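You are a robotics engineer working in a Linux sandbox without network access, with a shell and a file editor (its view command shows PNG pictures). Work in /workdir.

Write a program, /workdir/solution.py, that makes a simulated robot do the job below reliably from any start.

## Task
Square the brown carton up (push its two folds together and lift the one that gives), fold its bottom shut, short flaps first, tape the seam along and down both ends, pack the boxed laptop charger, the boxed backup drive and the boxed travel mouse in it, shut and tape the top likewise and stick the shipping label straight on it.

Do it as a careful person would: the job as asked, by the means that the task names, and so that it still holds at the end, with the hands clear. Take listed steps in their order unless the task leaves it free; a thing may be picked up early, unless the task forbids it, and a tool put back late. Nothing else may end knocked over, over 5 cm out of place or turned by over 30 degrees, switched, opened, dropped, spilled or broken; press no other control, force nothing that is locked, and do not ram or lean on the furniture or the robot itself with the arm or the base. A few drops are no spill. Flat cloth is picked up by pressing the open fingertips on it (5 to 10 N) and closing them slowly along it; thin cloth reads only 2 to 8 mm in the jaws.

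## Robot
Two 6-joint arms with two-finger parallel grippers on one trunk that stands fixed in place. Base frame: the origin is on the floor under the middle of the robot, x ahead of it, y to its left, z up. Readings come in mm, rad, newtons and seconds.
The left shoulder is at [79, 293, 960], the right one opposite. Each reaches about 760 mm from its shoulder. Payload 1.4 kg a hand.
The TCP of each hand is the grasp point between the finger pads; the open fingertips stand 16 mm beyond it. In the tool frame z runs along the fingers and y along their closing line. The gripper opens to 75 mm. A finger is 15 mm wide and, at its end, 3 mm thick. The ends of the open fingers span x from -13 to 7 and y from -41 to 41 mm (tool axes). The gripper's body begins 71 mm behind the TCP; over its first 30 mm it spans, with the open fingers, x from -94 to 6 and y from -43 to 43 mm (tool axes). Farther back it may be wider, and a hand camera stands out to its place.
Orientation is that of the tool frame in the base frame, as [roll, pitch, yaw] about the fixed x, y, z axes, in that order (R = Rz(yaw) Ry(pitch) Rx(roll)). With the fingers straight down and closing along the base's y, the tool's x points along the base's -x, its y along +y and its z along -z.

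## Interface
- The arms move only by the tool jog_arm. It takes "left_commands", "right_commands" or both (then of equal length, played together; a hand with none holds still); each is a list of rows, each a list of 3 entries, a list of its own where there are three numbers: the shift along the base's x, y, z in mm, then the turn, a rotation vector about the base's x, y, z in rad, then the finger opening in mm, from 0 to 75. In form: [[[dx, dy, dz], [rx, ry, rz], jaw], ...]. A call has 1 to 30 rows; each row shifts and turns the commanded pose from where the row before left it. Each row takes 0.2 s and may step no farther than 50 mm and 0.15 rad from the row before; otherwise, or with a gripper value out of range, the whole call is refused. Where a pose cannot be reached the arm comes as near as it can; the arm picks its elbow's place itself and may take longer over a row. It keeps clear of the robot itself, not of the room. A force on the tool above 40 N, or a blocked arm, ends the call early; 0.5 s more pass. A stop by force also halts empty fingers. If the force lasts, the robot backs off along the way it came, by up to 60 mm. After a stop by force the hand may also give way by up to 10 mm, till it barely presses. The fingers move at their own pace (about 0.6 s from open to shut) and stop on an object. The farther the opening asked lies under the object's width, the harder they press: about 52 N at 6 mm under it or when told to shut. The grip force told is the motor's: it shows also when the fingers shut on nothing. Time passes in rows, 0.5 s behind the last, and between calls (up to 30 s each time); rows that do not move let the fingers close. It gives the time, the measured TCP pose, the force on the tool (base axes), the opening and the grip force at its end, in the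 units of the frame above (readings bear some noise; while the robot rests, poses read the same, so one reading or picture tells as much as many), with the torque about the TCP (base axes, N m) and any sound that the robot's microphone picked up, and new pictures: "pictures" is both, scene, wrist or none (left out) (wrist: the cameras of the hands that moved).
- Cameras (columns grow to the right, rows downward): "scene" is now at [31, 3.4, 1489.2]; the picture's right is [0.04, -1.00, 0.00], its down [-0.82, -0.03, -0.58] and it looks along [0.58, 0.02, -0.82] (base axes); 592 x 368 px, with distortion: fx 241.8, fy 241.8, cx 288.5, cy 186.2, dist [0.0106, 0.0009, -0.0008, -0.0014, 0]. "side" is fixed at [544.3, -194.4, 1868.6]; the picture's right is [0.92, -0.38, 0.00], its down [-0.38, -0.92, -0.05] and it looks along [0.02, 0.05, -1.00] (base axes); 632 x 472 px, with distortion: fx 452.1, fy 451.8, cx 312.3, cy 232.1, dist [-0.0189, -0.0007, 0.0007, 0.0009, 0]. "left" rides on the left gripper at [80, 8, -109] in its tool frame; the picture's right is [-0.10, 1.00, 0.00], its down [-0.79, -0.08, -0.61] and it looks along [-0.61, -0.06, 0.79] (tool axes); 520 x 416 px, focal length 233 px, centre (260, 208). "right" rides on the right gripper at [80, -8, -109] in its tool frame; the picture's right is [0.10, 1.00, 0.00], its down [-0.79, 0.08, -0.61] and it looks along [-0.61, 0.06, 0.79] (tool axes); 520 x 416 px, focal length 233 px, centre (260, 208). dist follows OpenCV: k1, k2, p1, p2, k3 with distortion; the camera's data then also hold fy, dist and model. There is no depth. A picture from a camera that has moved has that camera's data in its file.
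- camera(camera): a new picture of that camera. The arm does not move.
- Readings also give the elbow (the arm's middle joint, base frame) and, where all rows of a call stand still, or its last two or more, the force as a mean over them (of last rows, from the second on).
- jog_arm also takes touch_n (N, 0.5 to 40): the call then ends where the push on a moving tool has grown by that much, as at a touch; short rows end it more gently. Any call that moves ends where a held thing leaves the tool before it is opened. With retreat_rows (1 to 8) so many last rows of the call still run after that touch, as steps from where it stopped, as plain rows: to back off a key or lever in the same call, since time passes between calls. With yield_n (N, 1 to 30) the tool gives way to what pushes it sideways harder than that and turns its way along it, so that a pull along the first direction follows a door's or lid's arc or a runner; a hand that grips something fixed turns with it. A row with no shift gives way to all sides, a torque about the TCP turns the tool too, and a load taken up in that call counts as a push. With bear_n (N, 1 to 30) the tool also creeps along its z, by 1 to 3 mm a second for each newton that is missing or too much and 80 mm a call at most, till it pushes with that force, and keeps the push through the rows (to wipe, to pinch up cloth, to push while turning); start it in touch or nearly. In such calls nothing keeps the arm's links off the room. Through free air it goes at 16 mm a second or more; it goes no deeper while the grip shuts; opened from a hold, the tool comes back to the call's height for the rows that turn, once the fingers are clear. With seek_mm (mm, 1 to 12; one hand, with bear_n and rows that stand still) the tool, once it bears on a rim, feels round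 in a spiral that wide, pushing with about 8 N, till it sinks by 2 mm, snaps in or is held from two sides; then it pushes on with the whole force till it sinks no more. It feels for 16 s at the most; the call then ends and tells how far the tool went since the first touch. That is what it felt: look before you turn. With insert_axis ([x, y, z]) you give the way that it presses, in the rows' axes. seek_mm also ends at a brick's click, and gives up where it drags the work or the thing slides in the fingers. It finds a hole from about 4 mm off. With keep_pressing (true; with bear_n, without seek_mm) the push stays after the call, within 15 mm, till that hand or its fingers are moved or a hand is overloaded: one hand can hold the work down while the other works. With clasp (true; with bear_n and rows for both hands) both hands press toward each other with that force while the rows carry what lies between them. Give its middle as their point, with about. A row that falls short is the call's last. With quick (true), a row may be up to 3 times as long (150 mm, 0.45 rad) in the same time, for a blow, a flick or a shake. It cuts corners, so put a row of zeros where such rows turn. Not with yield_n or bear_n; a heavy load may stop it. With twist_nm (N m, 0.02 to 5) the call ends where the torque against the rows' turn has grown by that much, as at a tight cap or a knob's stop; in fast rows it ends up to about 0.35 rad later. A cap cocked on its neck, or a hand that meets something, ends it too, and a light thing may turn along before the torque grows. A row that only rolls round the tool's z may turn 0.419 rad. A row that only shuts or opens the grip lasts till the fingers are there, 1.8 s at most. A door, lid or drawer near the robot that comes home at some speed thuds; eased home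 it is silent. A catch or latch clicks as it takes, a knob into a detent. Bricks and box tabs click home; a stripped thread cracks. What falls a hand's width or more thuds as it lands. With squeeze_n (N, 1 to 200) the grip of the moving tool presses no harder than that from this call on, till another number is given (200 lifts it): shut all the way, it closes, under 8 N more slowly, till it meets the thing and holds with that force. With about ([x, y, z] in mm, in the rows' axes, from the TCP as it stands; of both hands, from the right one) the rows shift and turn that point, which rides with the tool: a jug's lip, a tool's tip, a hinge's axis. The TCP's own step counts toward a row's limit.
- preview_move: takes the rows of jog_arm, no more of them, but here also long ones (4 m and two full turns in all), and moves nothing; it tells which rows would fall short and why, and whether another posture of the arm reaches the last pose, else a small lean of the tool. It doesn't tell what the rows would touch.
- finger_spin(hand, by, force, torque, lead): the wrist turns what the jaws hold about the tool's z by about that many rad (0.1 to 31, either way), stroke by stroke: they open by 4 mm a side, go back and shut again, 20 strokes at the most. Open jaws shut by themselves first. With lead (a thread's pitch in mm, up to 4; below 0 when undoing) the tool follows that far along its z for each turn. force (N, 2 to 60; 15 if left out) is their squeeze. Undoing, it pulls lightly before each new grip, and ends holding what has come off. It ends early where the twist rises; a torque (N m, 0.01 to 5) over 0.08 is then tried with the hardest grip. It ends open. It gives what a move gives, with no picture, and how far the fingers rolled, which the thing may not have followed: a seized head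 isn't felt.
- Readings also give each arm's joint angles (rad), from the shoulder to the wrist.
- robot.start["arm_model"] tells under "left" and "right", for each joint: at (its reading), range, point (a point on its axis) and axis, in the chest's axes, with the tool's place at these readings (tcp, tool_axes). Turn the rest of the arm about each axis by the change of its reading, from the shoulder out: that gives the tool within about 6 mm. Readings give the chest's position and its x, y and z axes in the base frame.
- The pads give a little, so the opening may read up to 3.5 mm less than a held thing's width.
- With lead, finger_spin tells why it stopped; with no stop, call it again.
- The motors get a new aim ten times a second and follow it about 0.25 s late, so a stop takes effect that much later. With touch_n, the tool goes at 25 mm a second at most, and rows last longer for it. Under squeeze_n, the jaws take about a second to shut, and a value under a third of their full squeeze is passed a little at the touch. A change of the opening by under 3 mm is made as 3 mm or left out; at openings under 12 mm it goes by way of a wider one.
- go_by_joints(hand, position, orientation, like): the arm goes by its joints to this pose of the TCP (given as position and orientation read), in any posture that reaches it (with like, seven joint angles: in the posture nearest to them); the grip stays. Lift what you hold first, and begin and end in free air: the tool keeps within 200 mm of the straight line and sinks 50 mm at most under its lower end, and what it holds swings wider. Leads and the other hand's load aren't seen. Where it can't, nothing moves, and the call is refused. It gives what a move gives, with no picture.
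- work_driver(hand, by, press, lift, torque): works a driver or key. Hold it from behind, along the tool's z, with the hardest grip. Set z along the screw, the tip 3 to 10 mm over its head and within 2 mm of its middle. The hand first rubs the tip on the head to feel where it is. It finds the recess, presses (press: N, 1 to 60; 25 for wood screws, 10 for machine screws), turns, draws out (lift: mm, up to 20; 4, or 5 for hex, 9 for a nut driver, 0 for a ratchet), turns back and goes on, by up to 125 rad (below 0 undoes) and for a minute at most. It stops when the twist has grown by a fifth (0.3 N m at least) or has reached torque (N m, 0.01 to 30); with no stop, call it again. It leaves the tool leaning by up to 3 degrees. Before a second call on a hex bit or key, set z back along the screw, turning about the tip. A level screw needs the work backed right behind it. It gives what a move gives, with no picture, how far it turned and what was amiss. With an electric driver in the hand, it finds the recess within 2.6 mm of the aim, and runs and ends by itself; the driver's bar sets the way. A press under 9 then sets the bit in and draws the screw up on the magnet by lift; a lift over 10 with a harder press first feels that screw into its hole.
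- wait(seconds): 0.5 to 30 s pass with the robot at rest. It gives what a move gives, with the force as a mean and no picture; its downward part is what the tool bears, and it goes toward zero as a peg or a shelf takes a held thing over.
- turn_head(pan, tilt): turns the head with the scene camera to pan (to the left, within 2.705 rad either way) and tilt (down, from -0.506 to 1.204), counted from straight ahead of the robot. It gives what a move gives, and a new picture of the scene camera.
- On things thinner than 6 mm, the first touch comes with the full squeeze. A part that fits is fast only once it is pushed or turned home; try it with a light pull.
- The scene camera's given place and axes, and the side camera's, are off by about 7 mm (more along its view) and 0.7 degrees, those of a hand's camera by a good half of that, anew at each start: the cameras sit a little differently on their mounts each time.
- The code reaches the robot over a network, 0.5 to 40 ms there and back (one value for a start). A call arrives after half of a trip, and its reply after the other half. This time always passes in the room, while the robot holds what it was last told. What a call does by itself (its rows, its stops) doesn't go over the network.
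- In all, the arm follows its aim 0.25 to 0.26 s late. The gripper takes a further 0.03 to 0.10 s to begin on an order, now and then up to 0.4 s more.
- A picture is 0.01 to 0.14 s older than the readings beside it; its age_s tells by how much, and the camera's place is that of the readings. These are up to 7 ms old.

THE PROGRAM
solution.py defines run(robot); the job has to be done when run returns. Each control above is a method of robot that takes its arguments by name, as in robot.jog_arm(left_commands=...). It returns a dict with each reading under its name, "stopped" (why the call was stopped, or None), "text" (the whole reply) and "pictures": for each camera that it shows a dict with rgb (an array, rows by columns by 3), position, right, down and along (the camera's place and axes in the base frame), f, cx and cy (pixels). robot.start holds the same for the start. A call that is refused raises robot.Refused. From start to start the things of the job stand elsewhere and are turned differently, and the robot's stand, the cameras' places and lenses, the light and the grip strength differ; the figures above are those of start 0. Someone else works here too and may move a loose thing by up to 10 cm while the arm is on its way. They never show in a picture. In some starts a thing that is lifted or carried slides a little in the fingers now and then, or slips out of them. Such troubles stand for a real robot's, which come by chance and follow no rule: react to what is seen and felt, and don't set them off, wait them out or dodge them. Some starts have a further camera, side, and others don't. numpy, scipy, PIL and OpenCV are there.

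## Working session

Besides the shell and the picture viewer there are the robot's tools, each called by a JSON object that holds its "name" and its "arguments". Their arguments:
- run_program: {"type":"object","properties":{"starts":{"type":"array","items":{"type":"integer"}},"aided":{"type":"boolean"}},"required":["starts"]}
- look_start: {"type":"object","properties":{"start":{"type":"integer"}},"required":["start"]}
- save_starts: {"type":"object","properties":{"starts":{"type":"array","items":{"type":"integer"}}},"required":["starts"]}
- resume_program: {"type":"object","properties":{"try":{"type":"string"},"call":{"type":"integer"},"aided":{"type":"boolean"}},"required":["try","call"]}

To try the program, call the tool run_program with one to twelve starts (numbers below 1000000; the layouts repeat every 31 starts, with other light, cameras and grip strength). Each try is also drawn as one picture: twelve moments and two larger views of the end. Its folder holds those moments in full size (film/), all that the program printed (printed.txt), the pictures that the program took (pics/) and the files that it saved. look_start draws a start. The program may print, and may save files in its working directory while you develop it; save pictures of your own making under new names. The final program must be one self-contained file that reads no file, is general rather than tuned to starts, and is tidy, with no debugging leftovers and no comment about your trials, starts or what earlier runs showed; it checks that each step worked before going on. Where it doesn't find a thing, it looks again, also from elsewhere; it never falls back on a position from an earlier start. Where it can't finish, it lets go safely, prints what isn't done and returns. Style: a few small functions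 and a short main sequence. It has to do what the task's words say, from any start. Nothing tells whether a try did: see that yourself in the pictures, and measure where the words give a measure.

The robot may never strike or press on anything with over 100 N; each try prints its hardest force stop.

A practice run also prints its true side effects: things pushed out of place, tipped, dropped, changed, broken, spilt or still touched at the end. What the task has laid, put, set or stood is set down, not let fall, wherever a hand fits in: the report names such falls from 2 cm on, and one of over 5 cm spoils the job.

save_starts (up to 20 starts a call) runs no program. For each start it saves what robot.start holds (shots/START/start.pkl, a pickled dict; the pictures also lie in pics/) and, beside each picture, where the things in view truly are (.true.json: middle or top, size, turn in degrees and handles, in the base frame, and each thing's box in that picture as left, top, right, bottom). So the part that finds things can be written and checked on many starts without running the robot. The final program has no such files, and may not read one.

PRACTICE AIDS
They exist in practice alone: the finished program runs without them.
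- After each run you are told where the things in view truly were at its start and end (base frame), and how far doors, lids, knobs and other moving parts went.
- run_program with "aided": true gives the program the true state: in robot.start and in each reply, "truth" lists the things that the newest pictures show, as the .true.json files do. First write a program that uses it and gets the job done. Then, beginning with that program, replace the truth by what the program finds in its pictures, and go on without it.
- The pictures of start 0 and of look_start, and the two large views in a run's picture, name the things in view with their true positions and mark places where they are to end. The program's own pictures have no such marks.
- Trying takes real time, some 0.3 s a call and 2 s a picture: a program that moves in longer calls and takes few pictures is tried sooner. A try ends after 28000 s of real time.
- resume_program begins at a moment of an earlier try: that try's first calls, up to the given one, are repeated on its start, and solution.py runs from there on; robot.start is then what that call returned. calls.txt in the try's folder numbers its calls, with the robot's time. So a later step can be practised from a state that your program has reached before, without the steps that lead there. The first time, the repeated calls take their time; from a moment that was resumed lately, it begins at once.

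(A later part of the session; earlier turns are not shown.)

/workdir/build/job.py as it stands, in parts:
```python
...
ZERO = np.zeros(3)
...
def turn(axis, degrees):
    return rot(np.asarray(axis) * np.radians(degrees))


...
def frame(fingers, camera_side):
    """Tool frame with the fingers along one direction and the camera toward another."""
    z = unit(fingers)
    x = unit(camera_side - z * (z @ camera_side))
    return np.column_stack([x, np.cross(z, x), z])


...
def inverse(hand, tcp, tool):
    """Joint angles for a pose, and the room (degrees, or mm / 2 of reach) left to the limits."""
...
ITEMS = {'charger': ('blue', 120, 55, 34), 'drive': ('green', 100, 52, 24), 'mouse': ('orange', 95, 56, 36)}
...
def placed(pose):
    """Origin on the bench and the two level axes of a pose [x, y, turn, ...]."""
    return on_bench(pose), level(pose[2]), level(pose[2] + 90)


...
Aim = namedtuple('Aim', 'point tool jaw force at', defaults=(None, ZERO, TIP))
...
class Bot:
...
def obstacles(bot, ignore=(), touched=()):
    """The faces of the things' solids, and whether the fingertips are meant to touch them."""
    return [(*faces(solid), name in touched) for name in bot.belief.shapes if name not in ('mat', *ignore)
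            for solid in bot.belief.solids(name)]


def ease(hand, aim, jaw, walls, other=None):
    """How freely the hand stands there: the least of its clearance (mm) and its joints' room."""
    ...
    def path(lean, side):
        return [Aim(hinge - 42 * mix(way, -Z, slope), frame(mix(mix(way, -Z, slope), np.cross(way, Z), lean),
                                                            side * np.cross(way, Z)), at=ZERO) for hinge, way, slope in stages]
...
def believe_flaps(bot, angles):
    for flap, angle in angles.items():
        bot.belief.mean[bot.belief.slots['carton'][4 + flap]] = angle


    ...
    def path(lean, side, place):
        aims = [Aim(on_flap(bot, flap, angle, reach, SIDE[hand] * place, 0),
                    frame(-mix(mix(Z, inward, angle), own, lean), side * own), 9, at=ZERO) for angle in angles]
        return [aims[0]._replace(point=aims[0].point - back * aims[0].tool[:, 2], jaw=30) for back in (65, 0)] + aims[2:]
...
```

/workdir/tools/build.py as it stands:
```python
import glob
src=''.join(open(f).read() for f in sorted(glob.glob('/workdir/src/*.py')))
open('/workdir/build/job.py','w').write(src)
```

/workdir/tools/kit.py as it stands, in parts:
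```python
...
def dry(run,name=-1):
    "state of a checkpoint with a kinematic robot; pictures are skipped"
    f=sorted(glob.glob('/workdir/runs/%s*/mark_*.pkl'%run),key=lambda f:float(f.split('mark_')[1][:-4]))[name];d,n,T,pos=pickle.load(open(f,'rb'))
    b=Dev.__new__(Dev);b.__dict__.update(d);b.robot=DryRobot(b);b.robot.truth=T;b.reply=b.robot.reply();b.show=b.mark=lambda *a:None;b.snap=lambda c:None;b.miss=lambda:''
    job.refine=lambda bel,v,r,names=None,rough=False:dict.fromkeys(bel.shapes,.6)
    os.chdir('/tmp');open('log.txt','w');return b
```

```bash
cd /workdir && cat src/10_base.py src/30_things.py src/50_survey.py src/60_gun.py
```

```text
"""Square up a flat carton, shut and tape its bottom, pack it, shut and tape its top, label it.

Lengths are in mm, forces in N, angles in degrees (joint angles and rotation vectors in rad).
"""
import re
from collections import namedtuple
from functools import cache, partial
from itertools import cycle, product

import cv2
import numpy as np
from scipy.spatial.distance import cdist
from scipy.spatial.transform import Rotation

X, Y, Z = np.eye(3)
ZERO = np.zeros(3)
HANDS = ('left', 'right')
CAMERAS = ('scene', *HANDS)
BENCH, ROOM_LEFT = 740.0, 480.0


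class Trouble(Exception):
    """A step did not work."""


# ---------------------------------------------------------------- geometry

def unit(v):
    return np.asarray(v, float) / np.linalg.norm(v)


def rot(vector):
    return cv2.Rodrigues(np.asarray(vector, float))[0]


def rotvec(matrix):
    return Rotation.from_matrix(matrix).as_rotvec()


def turn(axis, degrees):
    return rot(np.asarray(axis) * np.radians(degrees))


def mix(a, b, degrees):
    """Direction a, swung by an angle toward the perpendicular direction b."""
    return a * np.cos(np.radians(degrees)) + b * np.sin(np.radians(degrees))


def level(heading):
    return mix(X, Y, heading)


def heading_of(v):
    return np.degrees(np.arctan2(v[1], v[0]))


def wrap(degrees, period=360):
    return (degrees + period / 2) % period - period / 2


def on_bench(p, height=0.0):
    return np.array([p[0], p[1], BENCH + height])


def frame(fingers, camera_side):
    """Tool frame with the fingers along one direction and the camera toward another."""
    z = unit(fingers)
    x = unit(camera_side - z * (z @ camera_side))
    return np.column_stack([x, np.cross(z, x), z])


def reaching(heading, slope, roll=0.0):
    """Tool frame whose fingers point along a heading and down by a slope, camera below."""
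    ahead = level(heading)
    return frame(mix(ahead, -Z, slope), mix(-Z, -ahead, slope)) @ turn(Z, roll)


# ---------------------------------------------------------------- the arms' build

JOINT_MIN = np.array([-2.583, -1.536, 0.035, -1.536, 0.035, -2.059])
JOINT_MAX = np.array([3.019, 2.059, 3.054, 1.536, 3.107, 2.059])
JOINT_SWEEP = np.array([450, 300, 300, 250, 200, 100])
STIFFNESS = np.array([330e3, 400e3, 280e3, 14e3, 12e3, 10e3])
LINKS = np.array([[0, 0, 0], [20, 0, 0], [20, 0, 264], [265, 0, 324], [339, 0, 324],
                  [374.3, 0, 324], [505.3, 0, 280.0]])
LINK_WEIGHTS, FLEX = [0, 0, 12, 5, 4.5, 8, 3], 1.05e-6
SIDE = {'left': 1, 'right': -1}
TIP = np.array([-3, 0, 16.0])


def shoulder(hand):
    return np.array([60, 300 * SIDE[hand], 960.0])


def forward(hand, joints):
    """Points on the six joint axes and the TCP, the tool frame, and the axes."""
    side = SIDE[hand]
    points = LINKS + shoulder(hand)
    axes = np.array([-side * Z, Y, Y, Y, side * Z, -side * X])
    tool = np.column_stack([-Z, Y, X])
    for j, angle in enumerate(joints - np.array([0, 0, np.pi / 2, 0, np.pi / 2, 0])):
        step = rot(axes[j] * angle)
        points[j + 1:] = points[j] + (points[j + 1:] - points[j]) @ step.T
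        axes[j + 1:] = axes[j + 1:] @ step.T
        tool = step @ tool
    return points, tool, axes


def inverse(hand, tcp, tool):
    """Joint angles for a pose, and the room (degrees, or mm / 2 of reach) left to the limits."""
    side = SIDE[hand]
    wrist = tcp - tool @ [44, 0, 166.3] - shoulder(hand)
    swing = np.arctan2(wrist[1], wrist[0])
    local = rot(-swing * Z) @ tool
    pitch = np.arctan2(-local[2, 2], local[0, 2])
    pitch += 2 * np.pi * (pitch < -2)
    yaw = np.arcsin(np.clip(local[1, 2], -1, 1))
    out = np.hypot(wrist[0], wrist[1]) - 20 - 74 * np.cos(pitch)
    up = wrist[2] + 74 * np.sin(pitch)
    upper, fore, span = 264, np.hypot(245, 60), np.hypot(out, up)
    bend = np.arccos(np.clip((span ** 2 + upper ** 2 - fore ** 2) / (2 * span * upper), -1, 1))
    lift = np.arctan2(out, up) - bend
    dip = np.arctan2(upper * np.cos(lift) - up, out - upper * np.sin(lift)) + np.arctan2(60, 245)
    rest = (rot(pitch * Y) @ rot(yaw * Z)).T @ local
    joints = np.array([-side * swing, lift, dip - lift + np.pi / 2, pitch - dip,
                       np.pi / 2 + side * yaw, -side * np.arctan2(rest[2, 1], rest[1, 1])])
    room = np.degrees(min((joints - JOINT_MIN).min(), (JOINT_MAX - joints).min()))
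    return joints, min(room, (upper + fore - span) / 2)


def droop(hand, joints):
    """How far the links bend under their own weight, as joint angles."""
    points, _, axes = forward(hand, joints)
    moments = np.cross(points[None] - points[:6, None], -Z) * np.triu([LINK_WEIGHTS] * 6)[..., None]
    return FLEX * (axes * moments.sum(1)).sum(1)


def true_arm(hand, joints, errors):
    """Like forward, for an arm whose errors are six joint offsets and a shift."""
    points, tool, axes = forward(hand, joints + errors[:6] + droop(hand, joints))
    return points + errors[6:9], tool, axes


# ---------------------------------------------------------------- the things' shapes

ITEMS = {'charger': ('blue', 120, 55, 34), 'drive': ('green', 100, 52, 24), 'mouse': ('orange', 95, 56, 36)}
LONG, SHORT, FLAP, BOARD = 210.0, 150.0, 76.0, 3.5
WALL = 91.0
UPSIDE_DOWN, UPRIGHT = WALL + FLAP, WALL + BOARD


def placed(pose):
    """Origin on the bench and the two level axes of a pose [x, y, turn, ...]."""
    return on_bench(pose), level(pose[2]), level(pose[2] + 90)


def mat_shape(pose):
    origin, u, v = placed(pose)
    return [slab('mat', origin, 179.7 * u, 179.7 * v, 0.1 * Z)]


def item_shape(name, pose):
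    colour, length, width, height = ITEMS[name]
    origin, u, v = placed(pose)
    return [slab(colour, origin, (length - 0.7) / 2 * u, (width - 0.7) / 2 * v, (height - 0.5) * Z)]


def creases(pose):
    """The four creases of the lying carton [x, y, turn, opening]: the low fold first, the high third."""
    origin, u, _ = placed(pose)
    low, up = origin - LONG / 2 * u + BOARD * Z, SHORT * mix(u, Z, pose[3])
    return [low, low + LONG * u, low + LONG * u + up, low + up]


def tube_shape(pose):
    """The carton lying on a long wall; its bottom flaps point toward -v."""
    v, corners, solids = placed(pose)[2], creases(pose), []
    for k, (a, b) in enumerate(zip(corners, corners[1:] + corners[:1])):
        along, half = unit(b - a), WALL / 2 - 4 * (k % 2)
        skin = BOARD * np.cross(v, along)
        solids.append(slab('card', (a + b) / 2, (b - a) / 2, half * v, skin))
        solids.append(slab('card', (a + b) / 2, (b - a) / 2 - 3 * along, (half + FLAP) * v, skin))
    return solids


def flat_shape(pose):
    return tube_shape([*pose[:3], 2])


def hinges(rim, pose):
    """Middle, half length and inward direction of the upper hinges of the standing carton.

    The pose is [x, y, turn, skew, then the four flaps' angles]; turn is the heading of its
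    left end, and the hinges come in the order left, right, near, far.
    """
    middle, along, across = on_bench(pose, rim), level(pose[2]), level(pose[2] - 90 + pose[3])
    ends = [(middle + side * (LONG + BOARD) / 2 * along - 4 * Z, SHORT / 2 * across, side * np.cross(across, Z))
            for side in (1, -1)]
    return ends + [(middle - side * (SHORT + BOARD) / 2 * across, LONG / 2 * along, side * np.cross(along, Z))
                   for side in (1, -1)]


def box_shape(rim, pose):
    solids = []
    for (middle, half, inward), angle in zip(hinges(rim, pose), pose[4:]):
        drop, flap = (middle[2] - BENCH) / 2 * Z, FLAP / 2 * mix(Z, inward, angle)
        skin = BOARD * mix(-inward, Z, angle)
        solids.append(slab('card', middle - drop + BOARD / 2 * inward, half, drop, -BOARD * inward))
        solids.append(slab('card', middle + flap - skin / 2, half - 3 * unit(half), flap, skin))
    return solids


def gun_shape(pose):
    """The tape gun on its side, about the roll's middle; u runs from the handle to the roller."""
    origin, u, v = placed(pose)
    ring = np.array([mix(u, v, angle) for angle in range(0, 360, 20)])
    return [prism('tape', origin + 4 * Z + 54 * ring, 50 * Z), prism('red', origin + 53 * Z + 38.3 * ring, 2 * Z),
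            slab('red', origin - 127 * u - 26.5 * v + 14 * Z, 64 * u, 10.5 * v, 30 * Z)]


def feeder_shape(pose):
    """The label feeder and the label on it, about the label's middle; u runs across the label."""
    origin, u, v = placed(pose)
    return [slab('dark', origin + 26 * v, 60 * u, 59 * v, 74 * Z),
            slab('white', origin + 75 * Z, 38.5 * u, 57.5 * v, 0.1 * Z)]


# ---------------------------------------------------------------- finding things

LOOKOUTS = {
    'left': [[-0.03, 0.17, 2.35, -0.34, 1.0, -1.58], [0.64, 0.64, 1.41, 0.59, 0.81, -1.64],
             [0.65, 1.04, 0.84, 0.46, 1.23, 0.03], [1.21, 0.63, 1.3, 1.11, 2.16, -1.3],
             [0.98, 1.06, 0.77, 0.91, 2.31, -1.88], [1.0, 1.0, 0.81, 1.01, 2.31, 1.01],
             [0.66, 0.42, 1.81, 0.23, 1.72, 1.69], [0.4, -0.5, 2.54, 0.35, 1.58, 0.11],
             [0.03, 0.64, 1.8, 1.19, 0.57, 1.04]],
    'right': [[0.24, 0.37, 1.76, 0.7, 1.55, 0.54], [0.57, 1.12, 0.78, 1.3, 0.82, 0.99],
              [0.09, 0.38, 1.93, 0.4, 0.84, 1.42], [0.79, 0.51, 1.96, -0.41, 2.04, 1.45],
              [-0.49, -0.04, 2.5, -0.18, 1.44, 0.9], [-0.36, -0.24, 2.64, 0.09, 0.91, -0.82],
              [0.2, 0.77, 1.14, 1.11, 0.85, -1.86], [-0.37, 0.2, 1.89, 1.07, 1.54, -1.78],
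              [0.94, 0.85, 1.26, 0.44, 2.17, -1.37]]}


def look_around(bot):
    """Pictures from the head, and from each hand in postures that span its joints."""
    bot.travel(left=REST, right=REST)
    views = [bot.snap('scene')]
    for hand in HANDS:
        for joints in LOOKOUTS[hand]:
            bot.travel(hold=2, **{hand: np.array(joints)})
            views.append(bot.snap(hand))
        bot.travel(**{hand: REST})
    return views


SOUGHT = {
    'mat': (mat_shape, 0, range(-45, 45, 3)),
    'carton': (flat_shape, 8, range(-150, 30, 3)),
    'gun': (gun_shape, 48, range(-180, 180, 6)),
    'feeder': (feeder_shape, 75, range(-174, 0, 6)),
    **{name: (partial(item_shape, name), size[3] - 4, range(0, 180, 6)) for name, size in ITEMS.items()}}


def find(bot, views, name):
    """Search the pictures for a thing, and believe it to be where it shows best."""
    shape, height, turns = SOUGHT[name]
    pose, score = search(views, shape, height, turns)
    bot.belief.set(name, pose, [10, 10, 6], shape)
    return score


def survey(bot, views):
    for camera in CAMERAS:
        bot.bench_colours[camera] = np.median([v.bench_colour() for v in views if v.camera == camera], 0)
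    for view in views:
        view.classify(bot.bench_colours[view.camera])
    scores = {name: find(bot, views[:1], name) for name in ('mat', 'carton')}
    refine(bot.belief, views, (32, 24, 16, 10, 6), rough=True)
    scores.update({name: find(bot, views, name) for name in ('gun', 'feeder', *ITEMS)})
    bot.belief.set('carton', [*bot.belief['carton'], 2], [10, 10, 6, 0.3], tube_shape)
    return scores, refine(bot.belief, views, (12, 8, 6, 4, 4))


def watch(bot, name, target, slack, distance=260):
    """Look at a thing that may have moved by about slack, from the head and both hands."""
    bot.belief.loosen(name, slack)
    for hand in HANDS:
        go(bot, hand, REST)
    views = [bot.snap('scene')]
    for hand in HANDS:
        go(bot, hand, choose(bot, hand, pointing_at(hand, target, distance), [obstacles(bot)],
                             [bot.where(other_hand(hand))])[0])
    bot.move(hold=1, **{hand: bot.shifted(hand) for hand in HANDS})
    views += [bot.snap(hand) for hand in HANDS]
    refine(bot.belief, views, (40, 28, 20, 14), [name], rough=True)
    return views, refine(bot.belief, views, (10, 6, 4, 4), ['mat', name])[name]


def glance(bot, cameras, name, slack, reaches=(16, 10, 6, 4)):
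    """Correct the belief by pictures from where the hands are."""
    bot.belief.loosen(name, slack)
    return refine(bot.belief, [bot.snap(camera) for camera in cameras], reaches)[name]


def relocate(bot, name, cameras):
    """Look for a loose thing again, wherever it may be now; tells whether it is still where it was."""
    views, before = [bot.snap(camera) for camera in cameras], bot.belief[name]
    pose, score = search(views, *SOUGHT[name])
    period = 180 if name in ITEMS else 360
    there = np.hypot(*(pose - before)[:2]) < 14 and abs(wrap(pose[2] - before[2], period)) < 14
    if there:
        bot.belief.loosen(name, [3, 3, 3])
    else:
        bot.belief.set(name, pose, [10, 10, 6], SOUGHT[name][0])
    fit = refine(bot.belief, views, (14, 9, 6, 4))[name]
    bot.note('relocate', name, there, round(score, 2), round(fit, 2), before, bot.belief[name])
    return there


# ---------------------------------------------------------------- handling the tape gun

HANDLE, ROLLER, GUN_MIDDLE = np.array([[-106, -26.5, 0], [103, -60, 0], [-16, -6.5, 0]])
GUN_WEIGHT = 4.5
CARRY_GRASP, WORK_GRASP = reaching(0, 80), reaching(0, 70, 180)


def gun_aim(pose, grasp, lift=0.0, jaw=None):
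    """The hand round the handle of a gun that lies at pose."""
    axes = turn(Z, pose[2])
    return Aim(on_bench(pose, 29 + lift) + axes @ HANDLE, axes @ grasp, jaw, at=ZERO)


def take_gun(bot, grasp):
    go(bot, 'right', gun_aim(bot.belief['gun'], grasp, 85, 60))
    bot.note('gun fit', glance(bot, ['right'], 'gun', [3, 3, 2]))
    pose = bot.belief['gun']
    bot.move(15, right=[gun_aim(pose, grasp, 40), gun_aim(pose, grasp)])
    if not 17 < bot.grip('right', 0) < 27:
        raise Trouble('the tape gun is not in the hand')
    bot.belief.drop('gun')
    bot.loads['right'] = GUN_WEIGHT, grasp.T @ (GUN_MIDDLE - HANDLE)
    bot.move(15, right=gun_aim(pose, grasp, 45))


def lay_gun(bot, grasp, pose):
    bot.move(20, right=gun_aim(pose, grasp, 45))
    bot.move(8, right=gun_aim(pose, grasp, 1))
    bot.loads['right'] = 0.0, ZERO
    bot.move(hold=2, right=gun_aim(pose, grasp))
    bot.grip('right', 60)
    bot.belief.set('gun', pose, [4, 4, 3], gun_shape)
    bot.move(20, right=gun_aim(pose, grasp, 85))
```

```bash
cd /workdir && cat src/62_square.py src/68_turn.py; cat tools/kit.py; cat tools/sol
```

```text
# ---------------------------------------------------------------- squaring the carton up

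def lower_tip(tool, jaw):
    return TIP - (jaw / 2 + 3) * Y * np.sign(tool[2, 1])


def toward_low_fold(pose, slope):
    """Frame of the right hand as it works on the high fold."""
    heading = min(pose[2] + 180, 72)
    return frame(mix(level(heading), -Z, slope), level(heading + 90))


def stop_low_fold(bot):
    """Stand the left fingertips on the bench, as a stop for the low fold."""
    pose = bot.belief['carton']
    _, u, v = placed(pose)
    tool = frame(mix(u, -Z, 55), -v)
    stop = Aim(on_bench(creases(pose)[0] - 11 * u), tool, 0, at=lower_tip(tool, 0))
    go(bot, 'left', stop._replace(point=stop.point + 70 * Z))
    bot.move(15, left=stop._replace(point=stop.point + 6 * Z))
    bot.move(5, left=stop._replace(force=-3 * Z))
    bot.move(left=stop._replace(force=6 * u - 16 * Z))


def crack(bot, push):
    """Push the high fold toward the stop with a finger's edge, and lift it till the carton gives."""
    pose = bot.belief['carton']
    u = level(pose[2])
    high, tool = creases(pose)[2], toward_low_fold(pose, 55)
    under = lower_tip(tool, 0)
    edge, beside = 2 * TIP - under, on_bench(high + 18 * u)
    go(bot, 'right', Aim(beside + 70 * Z, tool, 0, at=under))
    bot.move(15, right=Aim(beside + 6 * Z, tool, at=under))
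    bot.move(5, right=Aim(beside - 3 * Z, tool, None, -2 * Z, under))
    height = high[2] + 0.5 + bot.where('right', under).point[2] - BENCH
    for _ in range(4):
        bot.move(12, hold=0, right=Aim(high + 30 * u + Z, tool, at=edge))
        bot.move(7, right=[Aim(high + out * u, tool, at=edge) for out in (25, -15)])
        miss = bot.where('right', edge).point[2] - height
        if abs(miss) < 1.3:
            break
        high[2] -= 0.8 * miss
    for force in (7, push):
        start = bot.where('right', edge).point
        bot.move(right=Aim(start, tool, None, -force * u - Z, edge))
    for angle in (8, 14, 20, 26, 36, 46):
        given = np.linalg.norm(bot.where('right', edge).point - start + 360 * u) < 349
        if angle < 30 or given:
            point = start + SHORT * (mix(u, Z, angle) - mix(u, Z, 2))
            bot.move(8, right=Aim(point, tool, None, -(6 if given else push) * mix(u, Z, angle / 2.5), edge))
    bot.move(12, right=Aim(start + 8 * u + 25 * Z, tool, at=edge))
    bot.move(right=Aim(start + 30 * u + 80 * Z, tool, 34, at=edge))
    bot.belief.mean[bot.belief.slots['carton'][3]] = 16 if given else 2
    glance(bot, ['right'], 'carton', [5, 5, 2, 6], (30, 20, 12, 6, 4))
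    bot.note('cracked', given, bot.belief['carton'])
    return bot.belief['carton'][3] > 7


def fold_over(bot):
    """Fork the high fold and swing it up and well past square, so that it springs back to square."""
    pose = bot.belief['carton']
    u = level(pose[2])
    foot = creases(pose)[1]

    def fork(angle, force, out=0):
        slope = max(50, np.degrees(np.arccos(0.65 * np.sin(np.radians(angle)))) * (angle > 90))
        tool = toward_low_fold(pose, slope)
        point = foot + (153 - min(22, 4 + angle / 2)) * mix(u, Z, angle) + 2 * mix(-Z, u, angle)
        return Aim(point + out * u, tool, 34, force, lower_tip(tool, 28))
    bot.move(15, right=[fork(pose[3], ZERO, 25), fork(pose[3], ZERO), fork(pose[3], -5 * u)])
    bot.move(10, right=[fork(angle, -5 * u) for angle in np.linspace(pose[3], 75, 5)[1:]]
             + [fork(90, -4 * u - 8 * Z)])
    bot.move(left=bot.shifted('left', -6 * u + 4 * Z, force=ZERO))
    bot.move(left=bot.shifted('left', -70 * u + 100 * Z))
    go(bot, 'left', REST)
    bot.move(10, right=[fork(angle, -2 * u - 12 * Z) for angle in (105, 120, 130, 140)])
    bot.show('over')
    bot.move(12, right=[fork(angle, -6 * Z) for angle in (125, 110, 95)] + [fork(88, ZERO)])
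    bot.move(15, right=bot.shifted('right', 60 * u + 45 * Z))
    bot.belief.mean[bot.belief.slots['carton'][3]] = 87
    bot.note('tube', watch(bot, 'carton', on_bench(pose, 80), [10, 10, 5, 5])[1], bot.belief['carton'])


def tip_up(bot, hinge, ahead, place, height):
    """Lift the lying carton by the upper long flap that points at the robot, and stand it on its far end.

    height is that of the flap's hinge once the carton stands.
    """
    onward, width = level(place[2] - 90), SHORT + 1.5 * BOARD

    def tilted(angle):
        return on_bench(place) - width / 2 * onward + turn(np.cross(onward, Z), angle) @ (width * onward + height * Z)
    stages = [(hinge - 85 * ahead + 30 * Z, ahead, 35), (hinge - 75 * ahead - 12 * Z, ahead, 32),
              (hinge - 12 * Z, ahead, 32), (hinge, ahead, 32), (hinge + 50 * Z + 10 * ahead, ahead, 55),
              (tilted(35) + 16 * Z, onward, 72), *((tilted(angle), onward, 72) for angle in (31, 20, 11, 1)),
              (tilted(1) + 70 * Z - 45 * onward, onward, 72)]

    def path(lean, side):
        return [Aim(hinge - 42 * mix(way, -Z, slope), frame(mix(mix(way, -Z, slope), np.cross(way, Z), lean),
                                                            side * np.cross(way, Z)), at=ZERO) for hinge, way, slope in stages]
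    go(bot, 'left', REST)
    aims = choose(bot, 'right', (path(lean, side) for lean in (0, 15, -15, 30, -30) for side in (1, -1)),
                  [obstacles(bot, ['carton'])], enough=14)
    go(bot, 'right', aims[0]._replace(jaw=75))
    bot.move(15, right=aims[1:4])
    if not 0.7 < bot.grip('right', 0) < 8:
        raise Trouble('the flap is not in the fingers')
    bot.move(12, right=aims[4])
    bot.move(12, hold=2, right=aims[5])
    bot.move(8, right=aims[6:8])
    bot.grip('right', 30)
    bot.move(8, right=aims[8:10])
    bot.grip('right', 45)
    bot.move(15, right=aims[10])
    bot.belief.set('carton', [*place, 0, 0, 0, 0, -5], [1] * 8, partial(box_shape, height))


def stand_tube(bot, place):
    """Stand the squared carton on its top flaps; it sways as it is set down."""
    pose = bot.belief['carton']
    ahead, sway = placed(pose)[2], 22 * level(place[2] - 90) - 30 * level(place[2])
    hinge = np.mean(creases(pose)[2:], 0) + BOARD / 2 * Z - WALL / 2 * ahead
    tip_up(bot, hinge, ahead, np.add(place, sway), UPSIDE_DOWN)
    bot.belief.mean[bot.belief.slots['carton'][:3]] = place


# ---------------------------------------------------------------- turning the carton over

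AXLE_HEIGHT, AXLE_OFF, CLASP = 100.0, 50.0, 12.0


def foremost(tool, direction):
    """The corner of the shut fingertips that leads in a direction."""
    return TIP + np.clip(tool.T @ direction * 5, -1, 1) * [10, 3, 0]


def roll_over(bot, place):
    """Lift the carton between two fingertips on its ends, near the near wall, so that it swings onto its far wall."""
    pose, solids = bot.belief['carton'], bot.belief.solids('carton')
    along, around = level(pose[2]), obstacles(bot, ['carton'])
    axle, lying = on_bench(pose, AXLE_HEIGHT) + AXLE_OFF * level(pose[2] + 90), SHORT / 2 + BOARD + AXLE_OFF
    heights = AXLE_HEIGHT + np.array([0, 5, 12, 24, 36, 48, 58, 66, 70, 60, 45, lying - AXLE_HEIGHT])
    middles = [on_bench(axle + share * (on_bench(place) - axle), height) for share, height in zip(np.linspace(0, 1, 12), heights)]
    scenes = [around + [(normals @ spin.T, offsets - normals @ axle + normals @ spin.T @ middle, True)
                        for normals, offsets in map(faces, solids)]
              for middle, angle in zip(middles, (0, 2, 6, 12, 20, 30, 45, 65, 80, 90, 90, 90)) for spin in [turn(along, angle)]]

    def pivots(hand):
        inward = -SIDE[hand] * along
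        for tool in sorted((tool for tool in TOOLS if inward @ tool[:, 2] > 0.4), key=lambda tool: -inward @ tool[:, 2]):
            yield [Aim(middle - (LONG / 2 + BOARD) * inward, tool, 0, at=foremost(tool, inward)) for middle in middles]
    paths = {hand: choose(bot, hand, pivots(hand), scenes, enough=12) for hand in HANDS}
    leads = dict.fromkeys(HANDS, ZERO)

    def both(step, off=0, push=0):
        return {hand: aims[step]._replace(point=aims[step].point + leads[hand] + off * SIDE[hand] * along,
                                          force=-push * SIDE[hand] * along) for hand, aims in paths.items()}
    for hand, aim in both(0, 30).items():
        go(bot, hand, aim)
    for step, off, push in [(0, 18, 0), (0, 8, 0), (0, 0, 0), (0, 0, CLASP / 2)] + [(k, 0, CLASP) for k in range(12)]:
        bot.move(6, **both(step, off, push))
        misses = {hand: bot.where(hand, aims[step].at).point - aims[step].point for hand, aims in paths.items()}
        leads = {hand: leads[hand] - 0.6 * (miss - (miss @ along) * along) for hand, miss in misses.items()}
        bot.note('clasp', step, *[np.round(np.array([along, np.cross(along, Z), Z]) @ v).astype(int) for v in (*misses.values(), *leads.values())])
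        if step in (4, 6, 8, 10, 11): bot.show()  # DEV
        if push and (misses['right'] - misses['left']) @ along > 22:
            raise Trouble('the carton has slipped from the fingertips')
    bot.move(**both(-1))
    bot.move(10, **both(-1, 30))
    bot.belief.set('carton', [*place[:2], pose[2]], [1, 1, 1], lying_shape)


def lying_shape(pose):
    """The carton on its far wall, about the axle that it swung on; its top flaps point along v."""
    origin, u, v = placed(pose)
    half = (UPSIDE_DOWN + BOARD) / 2
    return [slab('card', origin + (AXLE_HEIGHT - half) * v, (LONG / 2 + BOARD) * u, half * v, (SHORT + 2 * BOARD) * Z)]


def turn_over(bot, place):
    """Turn the carton onto its taped bottom, in two quarter turns."""
    roll_over(bot, place)
    bot.note('lying', watch(bot, 'carton', on_bench(place, 80), [12, 12, 6])[1], bot.belief['carton'])
    bot.mark('lying')
    origin, _, v = placed(bot.belief['carton'])
    tip_up(bot, origin + (AXLE_HEIGHT - FLAP) * v + (SHORT + 1.5 * BOARD) * Z, -v, place, UPRIGHT)
"dev harness: logging, truth, checkpoints"
import sys,os,glob,pickle,time,traceback
sys.path[:0]=['/workdir/build']
import job
from job import *
np.set_printoptions(precision=1,suppress=True,linewidth=200)
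def log(*a):
    with open('log.txt','a') as f: print(*a,file=f)
I=lambda v:np.round(v).astype(int)
class Proxy:
    def __init__(s,robot): s.r=robot;s.start=robot.start;s.Refused=robot.Refused;s.calls=0;s.truth={};s.seen=set();s.note(robot.start)
    def note(s,r):
        if r.get('truth'): s.seen={t['name'] for t in r['truth']}
        for t in r.get('truth') or []: s.truth[t['name']]=t
    def __getattr__(s,n):
        def f(**k):
            r=getattr(s.r,n)(**k);s.calls+=1;s.note(r)
            for l in r.get('text','').split('\n'):
                if any(w in l.lower() for w in('sound','heard','microphone')) and l.strip()!='heard: rip': log('   ~',l[:150])
            return r
        return f
class Dev(Bot):
    heard=[]
    def play(s,steps,hold,**k):
        q0={h:s.readings(h) for h in steps}
        try: Bot.play(s,steps,hold,**k)
        except Trouble as e: log('  TROUBLE',str(e)[:100],[l[:400] for l in s.reply['text'].split('\n') if 'reach' in l],[I(s.where(h).point) for h in steps]);raise
        fr=[f for f in traceback.extract_stack() if f.name not in('play','move','travel','grip')][-1]
        for h in steps if fr.name not in('to','roll_over') else ():
            a=s.aims[h];w=s.where(h,a.at);q,m=inverse(h,tcp_of(a),a.tool)
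            log('%s:%d'%(fr.name[:9],fr.lineno),'%.0f'%s.reply['time'],h[0],I(w.point),'e',I(w.point-a.point),I(np.degrees(rotvec(w.tool@a.tool.T))),'F',I(s.force(h)),'g%.0f'%s.gap(h),'!!%d'%m if m<3 else '')
            with open('q.txt','a') as f: print(int(h=='left'),*inverse(h,*s.sent[h])[0],*s.readings(h),*steps[h][max(0,len(steps[h])-3)][0],*q0[h],np.linalg.norm(a.force),hold,file=f)
    def miss(s):
        T=s.robot.truth;w=[T.get('brown carton '+n) for n in('left wall','right wall')]
        if None in w or not w[0]['name'] in s.robot.seen or not w[1]['name'] in s.robot.seen: return ''
        a,c=[np.array(x['centre']) for x in w];p=s.belief['carton'];e=p[:2]-(a+c)[:2]/2
        return 'ERR along %.1f across %.1f yaw %.1f'%(e@level(p[2])[:2],e@level(p[2]-90)[:2],wrap(p[2]-heading_of(a-c),180))
    def snap(s,c):
        v=Bot.snap(s,c);return v
    def mark(s,name):
        s.reply=s.robot.wait(seconds=0.5);d={k:v for k,v in s.__dict__.items() if k not in('robot','reply')}
        pickle.dump((d,s.robot.calls,s.robot.truth,[s.reply[h+'_position'] for h in HANDS]),open('mark_%.1f.pkl'%s.reply['time'],'wb'));log('MARK',name,'call',s.robot.calls,'t',s.reply['time'])
    def show(s,tag='',cam='side'):
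        r=s.robot.camera(camera=cam if cam in s.robot.start['pictures'] or s.has_side else 'scene');T=s.robot.truth;t=T.get('brown carton')
        if t: log('   >',tag,I(t['centre']),'yaw',t['yaw'],'tilt',t.get('tilt'),'old'*('brown carton' not in s.robot.seen),' '.join('%s=%s'%(''.join(w[0] for w in n.split()[2:]),t['now']) for n,t in sorted(T.items()) if 'now' in t and n in s.robot.seen and 'back wall' not in n and 'right wall' not in n and abs(t['now'])>1.5),[n for n in s.robot.seen if 'tape' in n and n!='red tape gun'] or '')
def begin(robot):
    p=Proxy(robot);st=robot.start
    if st['time']>0:
        found=[]
        for f in sorted(glob.glob('/workdir/runs/*/mark_*.pkl'))[::-1]:
            dt=abs(float(f.split('mark_')[1][:-4])-st['time'])
            if dt<.35:
                d,n,T,pos=pickle.load(open(f,'rb'));found.append((dt+max(np.abs(np.array(x)-st[h+'_position']).max() for h,x in zip(HANDS,pos)),len(found),f,d,n,T))
        if found and min(found)[0]<3:
            e,_,f,d,n,T=min(found)
            if e>.4:log('state mismatch',e,f)
            b=Dev.__new__(Dev);b.__dict__.update(d);b.robot=p;b.reply=st;p.calls=n;p.truth={**T,**p.truth};return b
        raise SystemExit('NO STATE %s %s %s'%(st['time'],st['left_position'],st['right_position']))
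    b=Dev(p);b.has_side='side' in st['pictures'];return b
def note(s,*a): log('   #',*a)
Dev.note=note
def truths(T):
    o={}
    for n,k in(('charger','boxed laptop charger'),('drive','boxed backup drive'),('mouse','boxed travel mouse'),('feeder','shipping label'),('carton','brown carton')):
        if k in T:o[n]=np.r_[T[k]['centre'][:2],T[k]['yaw']]
    if 'red tape gun' in T:t=T['red tape gun'];o['gun']=np.r_[(t['centre']+38.5*level(t['yaw'])+9.5*level(t['yaw']+90))[:2],t['yaw']]
    return o
def errs(belief,T):
    s=''
    for n,t in truths(T).items():
        if n in belief.slots:
            e=belief[n][:3]-t;e[2]=wrap(e[2],360 if n in('gun','feeder') else 180);s+=' %s %s'%(n[:2],e)
    return s
def pin(b):
    "shift the belief's gauge onto the truth (dev only)"
    T=truths(b.robot.truth);d=np.mean([T[n][:2]-b.belief[n][:2] for n in ITEMS],0);B=b.belief
    for n in B.slots:B.mean[B.slots[n][6:8] if n in HANDS else B.slots[n][:2]]+=d
    log('pinned',d,errs(B,b.robot.truth))

def guard(f):
    def run(robot):
        b=begin(robot)
        try: f(b)
        except (Trouble,AssertionError) as e:
            fr=traceback.extract_tb(e.__traceback__);log('FAILED',repr(e)[:150],[(x.name,x.lineno) for x in fr[1:4]]);b.show()
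    return run
class DryRobot:
    "kinematic stand-in: goes exactly where it is told"
    Refused=RuntimeError
    def __init__(s,b): s.b=b;s.truth={};s.seen=set();s.calls=0;s.t=0;s.start=dict(pictures={})
    def reply(s,**k):
        r=dict(time=s.t,stopped=None,text='')
        for h in HANDS:
            p,R=s.b.sent[h];r.update({h+'_position':p,h+'_orientation':Rotation.from_matrix(R).as_euler('xyz'),h+'_joint angles':np.insert(inverse(h,p,R)[0],2,0),h+'_finger_gap':max(s.b.jaws[h],s.gap),h+'_contact_force':ZERO})
        return r
    gap=2.5
    def jog_arm(s,**k): s.t+=.5+.2*len(k.get('left_commands',k.get('right_commands')));return s.reply()
    wait=reply
def dry(run,name=-1):
    "state of a checkpoint with a kinematic robot; pictures are skipped"
    f=sorted(glob.glob('/workdir/runs/%s*/mark_*.pkl'%run),key=lambda f:float(f.split('mark_')[1][:-4]))[name];d,n,T,pos=pickle.load(open(f,'rb'))
    b=Dev.__new__(Dev);b.__dict__.update(d);b.robot=DryRobot(b);b.robot.truth=T;b.reply=b.robot.reply();b.show=b.mark=lambda *a:None;b.snap=lambda c:None;b.miss=lambda:''
    job.refine=lambda bel,v,r,names=None,rough=False:dict.fromkeys(bel.shapes,.6)
    os.chdir('/tmp');open('log.txt','w');return b
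#!/bin/bash
# tools/sol < body  -> solution.py
cd /workdir; { echo "import sys; sys.path.insert(0,'/workdir/tools')"; echo "from kit import *"; echo "@guard"; echo "def run(b):"; sed 's/^/    /'; } > solution.py; python3 tools/build.py; python3 -m py_compile solution.py build/job.py
```

```bash
cd /workdir && cat src/64_flaps.py src/66_tape.py
```

```text
# ---------------------------------------------------------------- folding flaps

LEFT_END, RIGHT_END, NEAR, FAR = range(4)
LEANS = {'left': (70, 80, 60, 50, 40, 30, 20, 10, 0), 'right': (-25, -15, -35, -5)}


def rim(bot):
    return bot.belief.shapes['carton'].args[0]


def hinge(bot, flap):
    return hinges(rim(bot), bot.belief['carton'])[flap]


def on_flap(bot, flap, angle, reach, along, off):
    """A point off the middle plane of an upper flap that is folded in by an angle."""
    middle, half, inward = hinge(bot, flap)
    return middle + along * unit(half) + reach * mix(Z, inward, angle) + off * mix(-inward, Z, angle)


def scene_with(bot, angles, touched=(), held=None):
    """The obstacles as they are once some flaps stand at other angles, without a flap that is held."""
    pose = bot.belief['carton']
    pose[4 + np.array(list(angles), int)] = list(angles.values())
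    return obstacles(bot, ['carton']) + [(*faces(solid), k // 2 in touched)
                                         for k, solid in enumerate(box_shape(rim(bot), pose)) if (k - 1) / 2 != held]


def believe_flaps(bot, angles):
    for flap, angle in angles.items():
        bot.belief.mean[bot.belief.slots['carton'][4 + flap]] = angle


def believe_square(bot):
    """The carton has been pushed square about its near wall."""
    middle = hinge(bot, NEAR)[0] + (SHORT + BOARD) / 2 * hinge(bot, NEAR)[2]
    bot.belief.mean[bot.belief.slots['carton'][[0, 1, 3]]] = *middle[:2], 0


def pinch_flap(bot, hand, flap, angles=(), reach=58, shared=2):
    """Pinch a long flap at the hand's own end and bear down; gives aims that swing it through some angles.

    The other hand stays where it is for the first few of the steps.
    """
    _, half, inward = hinge(bot, flap)
    own, now = SIDE[hand] * unit(half), bot.belief['carton'][4 + flap]
    angles = [now, now, *angles]

    def path(lean, side, place):
        aims = [Aim(on_flap(bot, flap, angle, reach, SIDE[hand] * place, 0),
                    frame(-mix(mix(Z, inward, angle), own, lean), side * own), 9, at=ZERO) for angle in angles]
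        return [aims[0]._replace(point=aims[0].point - back * aims[0].tool[:, 2], jaw=30) for back in (65, 0)] + aims[2:]
    aims = choose(bot, hand, (path(lean, side, place) for place in (85, 75, 65, 55) for lean in LEANS[hand]
                              for side in (1, -1)), [scene_with(bot, {}, [flap, LEFT_END, RIGHT_END], flap)],
                  [bot.where(other_hand(hand))] * shared + [None] * len(angles), 14)
    aims = approach(bot, hand, flap, aims)
    bot.move(12, **{hand: aims[:2]})
    if not 0.7 < bot.grip(hand, 0) < 8:
        raise Trouble('the flap is not in the fingers')
    bot.move(**{hand: bot.shifted(hand, force=-3 * Z)})
    return [aim._replace(jaw=None, force=-3 * Z) for aim in aims[2:]]


def withdraw(bot, hand, jaw=None):
    """Ease off, open the jaws if told, and draw the hand back."""
    if jaw:
        bot.move(hold=3, **{hand: bot.shifted(hand, force=ZERO, jaw=jaw)})
    lift = 0 if jaw else 30
    bot.move(15, **{hand: bot.shifted(hand, lift * Z - 60 * bot.aims[hand].tool[:, 2], force=ZERO)})


def flap_path(bot, hand, flap, angles, ways, tools, jaw=0, others={}, beside=None, rising=0, push=3):
    """Aims that swing a flap through some angles with a fingertip, by the clearest of the tools and ways.

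    A way is the reach from the hinge and the place along it, for all angles or for each. With open
    jaws the flap stands between the fingers, and the outer finger pushes it. The last aim also has
    to suit the angles of other flaps, and an aim of the other hand, if these are given. The fingers
    get steeper by rising as the flap goes down.
    """
    inward, now = hinge(bot, flap)[2], bot.belief['carton'][4 + flap]
    steps = [(now, 0, 30, 45 if jaw else 10), (now, 0, 25, 0), (now, 0, 4, 0)]
    steps += [(angle, k, 2, 0) for k, angle in enumerate(angles)]

    def path(tool, way):
        tip = TIP - jaw / 2 * Y * np.sign(inward @ tool[:, 1])
        reach, place, _ = np.broadcast_arrays(*way, angles)
        upright = unit(np.cross(Z, tool[:, 2]))
        return [Aim(on_flap(bot, flap, angle, reach[k], place[k], off) + lift * Z,
                    turn(upright, rising * np.clip(angle / 70, 0, 1)) @ tool, jaw,
                    push * (off == 2) * mix(inward, -Z, angle), tip) for angle, k, off, lift in steps]
    scenes = [scene_with(bot, {flap: step[0]}, [flap]) for step in steps[:-1]]
    scenes.append(scene_with(bot, {flap: angles[-1], **others}, range(max(flap, RIGHT_END) + 1 + (flap == NEAR))))
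    mate = bot.where(other_hand(hand))
    return choose(bot, hand, (path(tool, way) for tool in tools for way in ways), scenes,
                  [mate] * len(scenes[1:]) + [beside or mate], 20)


def approach(bot, hand, flap, aims):
    """Go to the first of some aims at a flap and look at the carton; gives the aims as they should then be."""
    go(bot, hand, aims[0])
    middle, half, _ = hinge(bot, flap)
    bot.note('fit', round(glance(bot, CAMERAS, 'carton', [7, 7, 3, 2, 5, 5, 3, 3], (26, 18, 12, 7, 4)), 2), bot.belief['carton'], bot.miss())
    spin = turn(Z, heading_of(hinge(bot, flap)[1]) - heading_of(half))
    return [aim._replace(point=hinge(bot, flap)[0] + spin @ (aim.point - middle), tool=spin @ aim.tool) for aim in aims]


def press_flap(bot, hand, flap, angles, *plan, **options):
    bot.move(10, **{hand: approach(bot, hand, flap, flap_path(bot, hand, flap, angles, *plan, **options))})
    believe_flaps(bot, {flap: angles[-1]})
    bot.show(hand)


def straddling(closing, slopes, twists=(0,)):
    """Tool frames whose jaws close along a level direction."""
    ahead = np.cross(closing, Z)
    return [frame(fingers, side * np.cross(turn(Z, twist) @ closing, fingers)) for twist in twists for slope in slopes
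            for fingers in [turn(Z, twist) @ mix(ahead, -Z, slope)] for side in (1, -1)]


def shut_short_flaps(bot):
    """Fold the short flaps, each while the other hand holds the near flap; the right hand ends on both."""
    heading = bot.belief['carton'][2]
    swing, beside_near = (22, 45, 70, 90), [((62, 60, 55, 50), (-57, -57, -55, -50))]
    go(bot, 'right', REST)
    bot.move(8, left=pinch_flap(bot, 'left', NEAR, (-12, -20, -8), 65, 3))
    believe_flaps(bot, {NEAR: -7})
    believe_square(bot)
    aims = flap_path(bot, 'right', RIGHT_END, swing, beside_near,
                     [reaching(heading - off, slope, roll) for slope in (60, 55, 65, 50) for off in range(20, 111, 10)
                      for roll in range(-90, 91, 15)], rising=12)
    go(bot, 'right', aims[0])
    bot.move(10, right=aims[1:])
    bot.show('right')
    bot.move(15, right=aims[0]._replace(point=aims[-1].point + 70 * Z - 50 * level(heading)))
    withdraw(bot, 'left', 30)
    go(bot, 'left', REST)
    believe_flaps(bot, {NEAR: -2, RIGHT_END: 52})
    bot.show('free')
    bot.move(right=pinch_flap(bot, 'right', NEAR, (-7,))[0]._replace(force=-8 * Z))
    believe_flaps(bot, {NEAR: -6})
    press_flap(bot, 'left', LEFT_END, swing, [((62, 60, 55, 45), (-45, -45, -40, -35))],
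               [reaching(heading - off, slope, roll) for slope in (40, 45, 50) for off in (190, 200, 180, 210)
                for roll in (-90, 90, -60, 60)], push=4)
    withdraw(bot, 'right', 30)
    believe_flaps(bot, {NEAR: -2})
    press_flap(bot, 'right', RIGHT_END, (65, 78, 92), [(68, s) for s in (-25, -30, -20, -15, -10)],
               straddling(level(heading), (70, 75, 65, 80, 85)), 75, {FAR: 40})
    withdraw(bot, 'left')
    bot.show('covered')


def shut_long_flaps(bot):
    along = level(bot.belief['carton'][2])
    aims = pinch_flap(bot, 'left', FAR, (14, 27, 40, 60, 78), shared=5)
    bot.move(10, left=aims[:3])
    withdraw(bot, 'right')
    go(bot, 'right', REST)
    bot.move(10, left=aims[3:])
    cover = (bot, 'left', NEAR, (55, 72, 90), [(55, s) for s in (50, 65)],
             straddling(np.cross(along, Z), (50, 40, 60, 30), (0, 10, 20, -10)), 45)
    believe_flaps(bot, {FAR: 90})
    later = flap_path(*cover)[-1]
    believe_flaps(bot, {FAR: 78})
    aims = approach(bot, 'right', FAR, flap_path(bot, 'right', FAR, (80, 90), [(55, s) for s in (-35, -55)], TOOLS, beside=later))
    bot.move(10, right=aims[:-1])
    withdraw(bot, 'left', 14)
    bot.show('left away')
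    bot.move(12, right=aims[-1]._replace(force=-8 * Z))
    believe_flaps(bot, {FAR: 90, LEFT_END: 90, RIGHT_END: 90})
    bot.show('far down')
    bot.move(10, left=pinch_flap(bot, 'left', NEAR, (15, 30, 48, 64, 78, 60, 40), shared=9))
    believe_flaps(bot, {NEAR: 38})
    withdraw(bot, 'left', 30)
    bot.show('released')
    press_flap(*cover)
    bot.move(left=bot.shifted('left', force=-12 * Z))
    withdraw(bot, 'right')
    go(bot, 'right', REST)
    bot.show('shut')


# ---------------------------------------------------------------- taping

END_WALL, TAPE_DOWN = LONG / 2 + BOARD + 12, -58.0
ROLLER_PUSH, WALL_HOLD = 6.0, 24.0


def roller_aim(bot, along, height, tilt, force=ZERO):
    """The gun upright over the seam, its roller's axis so far along the carton and over its top.

    At tilt 0 the gun points straight down; with a negative tilt its handle leads the way.
    """
    pose = bot.belief['carton']
    ahead = level(pose[2])
    x, y = mix(-Z, ahead, tilt), mix(-ahead, -Z, tilt)
    point = on_bench(pose, rim(bot) + BOARD / 2 + height) + along * ahead
    return Aim(point, np.column_stack([x, y, np.cross(x, y)]) @ WORK_GRASP, None, force, WORK_GRASP.T @ (ROLLER - HANDLE))


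class Roller:
    """Steers the gun's roller over the carton; lead makes up for the arm's lag, shift for the carton's place."""

    def __init__(self, bot):
        self.bot, self.shift, self.lead = bot, ZERO, ZERO

    def aim(self, along, height, tilt, force):
        aim = roller_aim(self.bot, along, height, tilt, force)
        return aim._replace(point=aim.point + self.shift + self.lead)

    def to(self, along, height, out=ZERO, push=ROLLER_PUSH, within=20):
        """Bring the roller to a place; out is the normal of the face that it presses on."""
        bot = self.bot
        for _ in range(6):
            self.lead = self.lead - (self.lead @ out) * out
            aim = self.aim(along, height, np.interp(along, [-100, 0, 100], [18, 0, -57]), -push * out)
            bot.move(6, right=aim)
            miss = bot.where('right', aim.at).point - aim.point + self.lead
            self.shift = self.shift + 0.7 * (miss @ out) * out
            self.lead = np.clip(self.lead - 0.6 * miss, -25, 25)
            m = level(bot.belief['carton'][2]); F = np.array([m, np.cross(m, Z), Z])  # DEV
            bot.note(along, height, 'miss', *[np.round(F @ v).astype(int) for v in (miss, self.lead, self.shift, bot.force('right'))])
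            if abs(miss @ out) > 14 or np.linalg.norm(miss) > 30:
                break
            if np.linalg.norm(miss) < within:
                return
        raise Trouble('the roller has left its track')

    def lay(self, places, out, rips):
        """Roll through places on a face; the tape is heard to rip off its roll as it sticks."""
        self.bot.heard.clear()
        self.to(*places[0], out, 3)
        for place in places:
            self.to(*place, out)
        self.to(*places[-1], out, 3)
        self.bot.note('heard', self.bot.heard)
        if self.bot.heard.count('rip') < rips:
            raise Trouble('the tape does not stick')

    def cut(self, out):
        """Tilt the gun on the far end till its blade parts the tape."""
        self.bot.heard.clear()
        for tilt in (-50, -44, -39, -35, -31):
            self.bot.move(6, right=self.aim(END_WALL, TAPE_DOWN, tilt, -ROLLER_PUSH * out))
            if 'snap' in self.bot.heard:
                self.bot.move(10, right=[self.aim(END_WALL + off, TAPE_DOWN, tilt, ZERO) for off, tilt in ((8, tilt), (30, -57))])
                return
        raise Trouble('the tape is not cut')


def hold_beside_seam(bot):
    """Move the left hand off the seam, to press on the far flap out of the gun's way."""
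    heading = bot.belief['carton'][2]
    withdraw(bot, 'left')
    spot = Aim(on_flap(bot, FAR, 90, 18, 35, 2), reaching(heading - 220, 40, -45), 0)
    bot.move(left=[spot._replace(point=spot.point + 70 * Z), spot._replace(point=spot.point + 10 * Z)])
    bot.move(5, left=spot)
    bear_down(bot, 10)


def bear_down(bot, force):
    bot.move(left=bot.shifted('left', force=-force * Z))


def tape_seam(bot, park):
    """While the left hand holds the long flaps, tape up the right end, along the seam and down the left end."""
    along, roller = level(bot.belief['carton'][2]), Roller(bot)
    take_gun(bot, WORK_GRASP)
    bot.move(right=bot.shifted('right', 75 * Z))
    bot.travel(right=roller_aim(bot, -190, 40, 5))
    bot.move(15, right=[roller_aim(bot, -END_WALL - off, TAPE_DOWN, 18) for off in (35, 8)])
    bear_down(bot, WALL_HOLD)
    roller.to(-END_WALL - 6, TAPE_DOWN, within=5)
    roller.lay([(-END_WALL, height) for height in np.linspace(TAPE_DOWN, -8, 6)], -along, 2)
    roller.to(-END_WALL - 1, 8)
    bear_down(bot, 12)
    roller.to(-END_WALL + 5, 18, within=5)
    roller.to(-101, 18, within=4)
    roller.lay([(place, 13) for place in range(-101, -30, 10)], Z, 2)
    hold_beside_seam(bot)
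    roller.lay([(place, 13) for place in range(-30, 101, 10)], Z, 4)
    roller.to(104, 17)
    roller.to(END_WALL - 2, 14, within=4)
    roller.to(END_WALL + 5, -4, within=4)
    bear_down(bot, WALL_HOLD)
    roller.lay([(END_WALL, height) for height in np.linspace(-8, TAPE_DOWN, 6)], along, 2)
    roller.cut(along)
    withdraw(bot, 'left')
    go(bot, 'left', REST)
    bot.move(right=[roller_aim(bot, END_WALL + 30, 50, -57), roller_aim(bot, 0, 70, -10), roller_aim(bot, -170, 55, 5)])
    bot.travel(right=gun_aim(park, WORK_GRASP, 120))
    lay_gun(bot, WORK_GRASP, park)
    go(bot, 'right', REST)
```

```bash
cd /workdir && cat > tools/g3.py <<'EOF'
import sys; sys.path.insert(0,'/workdir/tools')
from kit import *
b=dry('097');b.note=print
b.belief.mean[b.belief.slots['carton'][:2]]=440,-165
print(b.belief['carton'])
believe_flaps(b,{0:0,1:0,2:0,3:0});b.belief.mean[b.belief.slots['carton'][3]]=0
pose=b.belief['carton'];origin,u,v=placed(pose)
sc=obstacles(b,ITEMS)
sc=[(n,o,True) for n,o,t in sc]
for side in(1,-1):
  for pitch in(0,8,14,20,26):
    out=[]
    for along in(0,5,10,15,20,25,30,35,40):
        r=[]
        for row,h in((-1,45),(1,37)):
            tool=turn(u,row*8)@frame(-Z,side*u)@turn(Y,pitch)
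            r.append(min(ease('right',Aim(origin+side*along*u+row*31*v+(h+l)*Z,tool,at=ZERO),60,sc) for l in(0,20,40,60)))
        hi=min(2*inverse('right',origin+side*along*u+230*Z,turn(u,row*8)@frame(-Z,side*u)@turn(Y,pitch))[1] for row in(1,-1))
        out.append('%d/%d'%tuple(r))
    print(side,pitch,'cam dz %.0f'%(tool[2,0]*100),out,'top',round(hi))
EOF
python3 tools/build.py; python3 tools/g3.py
```

```text
[ 440.  -165.   129.9    1.7    0.3    1.3    0.4   -4.4]
1 0 cam dz 0 ['5/5', '0/0', '-5/-5', '-10/-10', '-15/-15', '-17/-17', '-12/-12', '-7/-7', '-2/-2'] top -12
1 8 cam dz 14 ['-1/-1', '3/3', '8/8', '5/5', '0/0', '-4/-4', '-9/-9', '-14/-14', '-18/-18'] top -18
1 14 cam dz 24 ['-12/-17', '-12/-12', '-7/-7', '-2/-2', '2/2', '7/7', '3/3', '-1/-1', '-6/-6'] top -24
1 20 cam dz 34 ['-21/-29', '-21/-28', '-21/-23', '-18/-18', '-13/-13', '-8/-8', '-3/-3', '1/1', '6/6'] top -29
1 26 cam dz 43 ['-32/-36', '-32/-40', '-32/-37', '-32/-32', '-27/-27', '-22/-22', '-17/-17', '-12/-12', '-7/-7'] top -36
-1 0 cam dz -0 ['5/5', '0/0', '-5/-5', '-10/-10', '-15/-15', '-17/-17', '-12/-12', '-7/-7', '-2/-2'] top -11
-1 8 cam dz 14 ['-1/-1', '3/3', '8/8', '5/5', '0/0', '-4/-4', '-9/-9', '-14/-14', '-18/-18'] top 1
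-1 14 cam dz 24 ['-12/-17', '-12/-12', '-7/-7', '-2/-2', '2/2', '7/7', '3/3', '-1/-1', '-6/-6'] top 9
-1 20 cam dz 34 ['-21/-29', '-21/-28', '-21/-23', '-18/-18', '-13/-13', '-8/-8', '-3/-3', '1/1', '6/6'] top 17
-1 26 cam dz 43 ['-32/-36', '-32/-40', '-32/-37', '-32/-32', '-27/-27', '-22/-22', '-17/-17', '-12/-12', '-7/-7'] top 24
```

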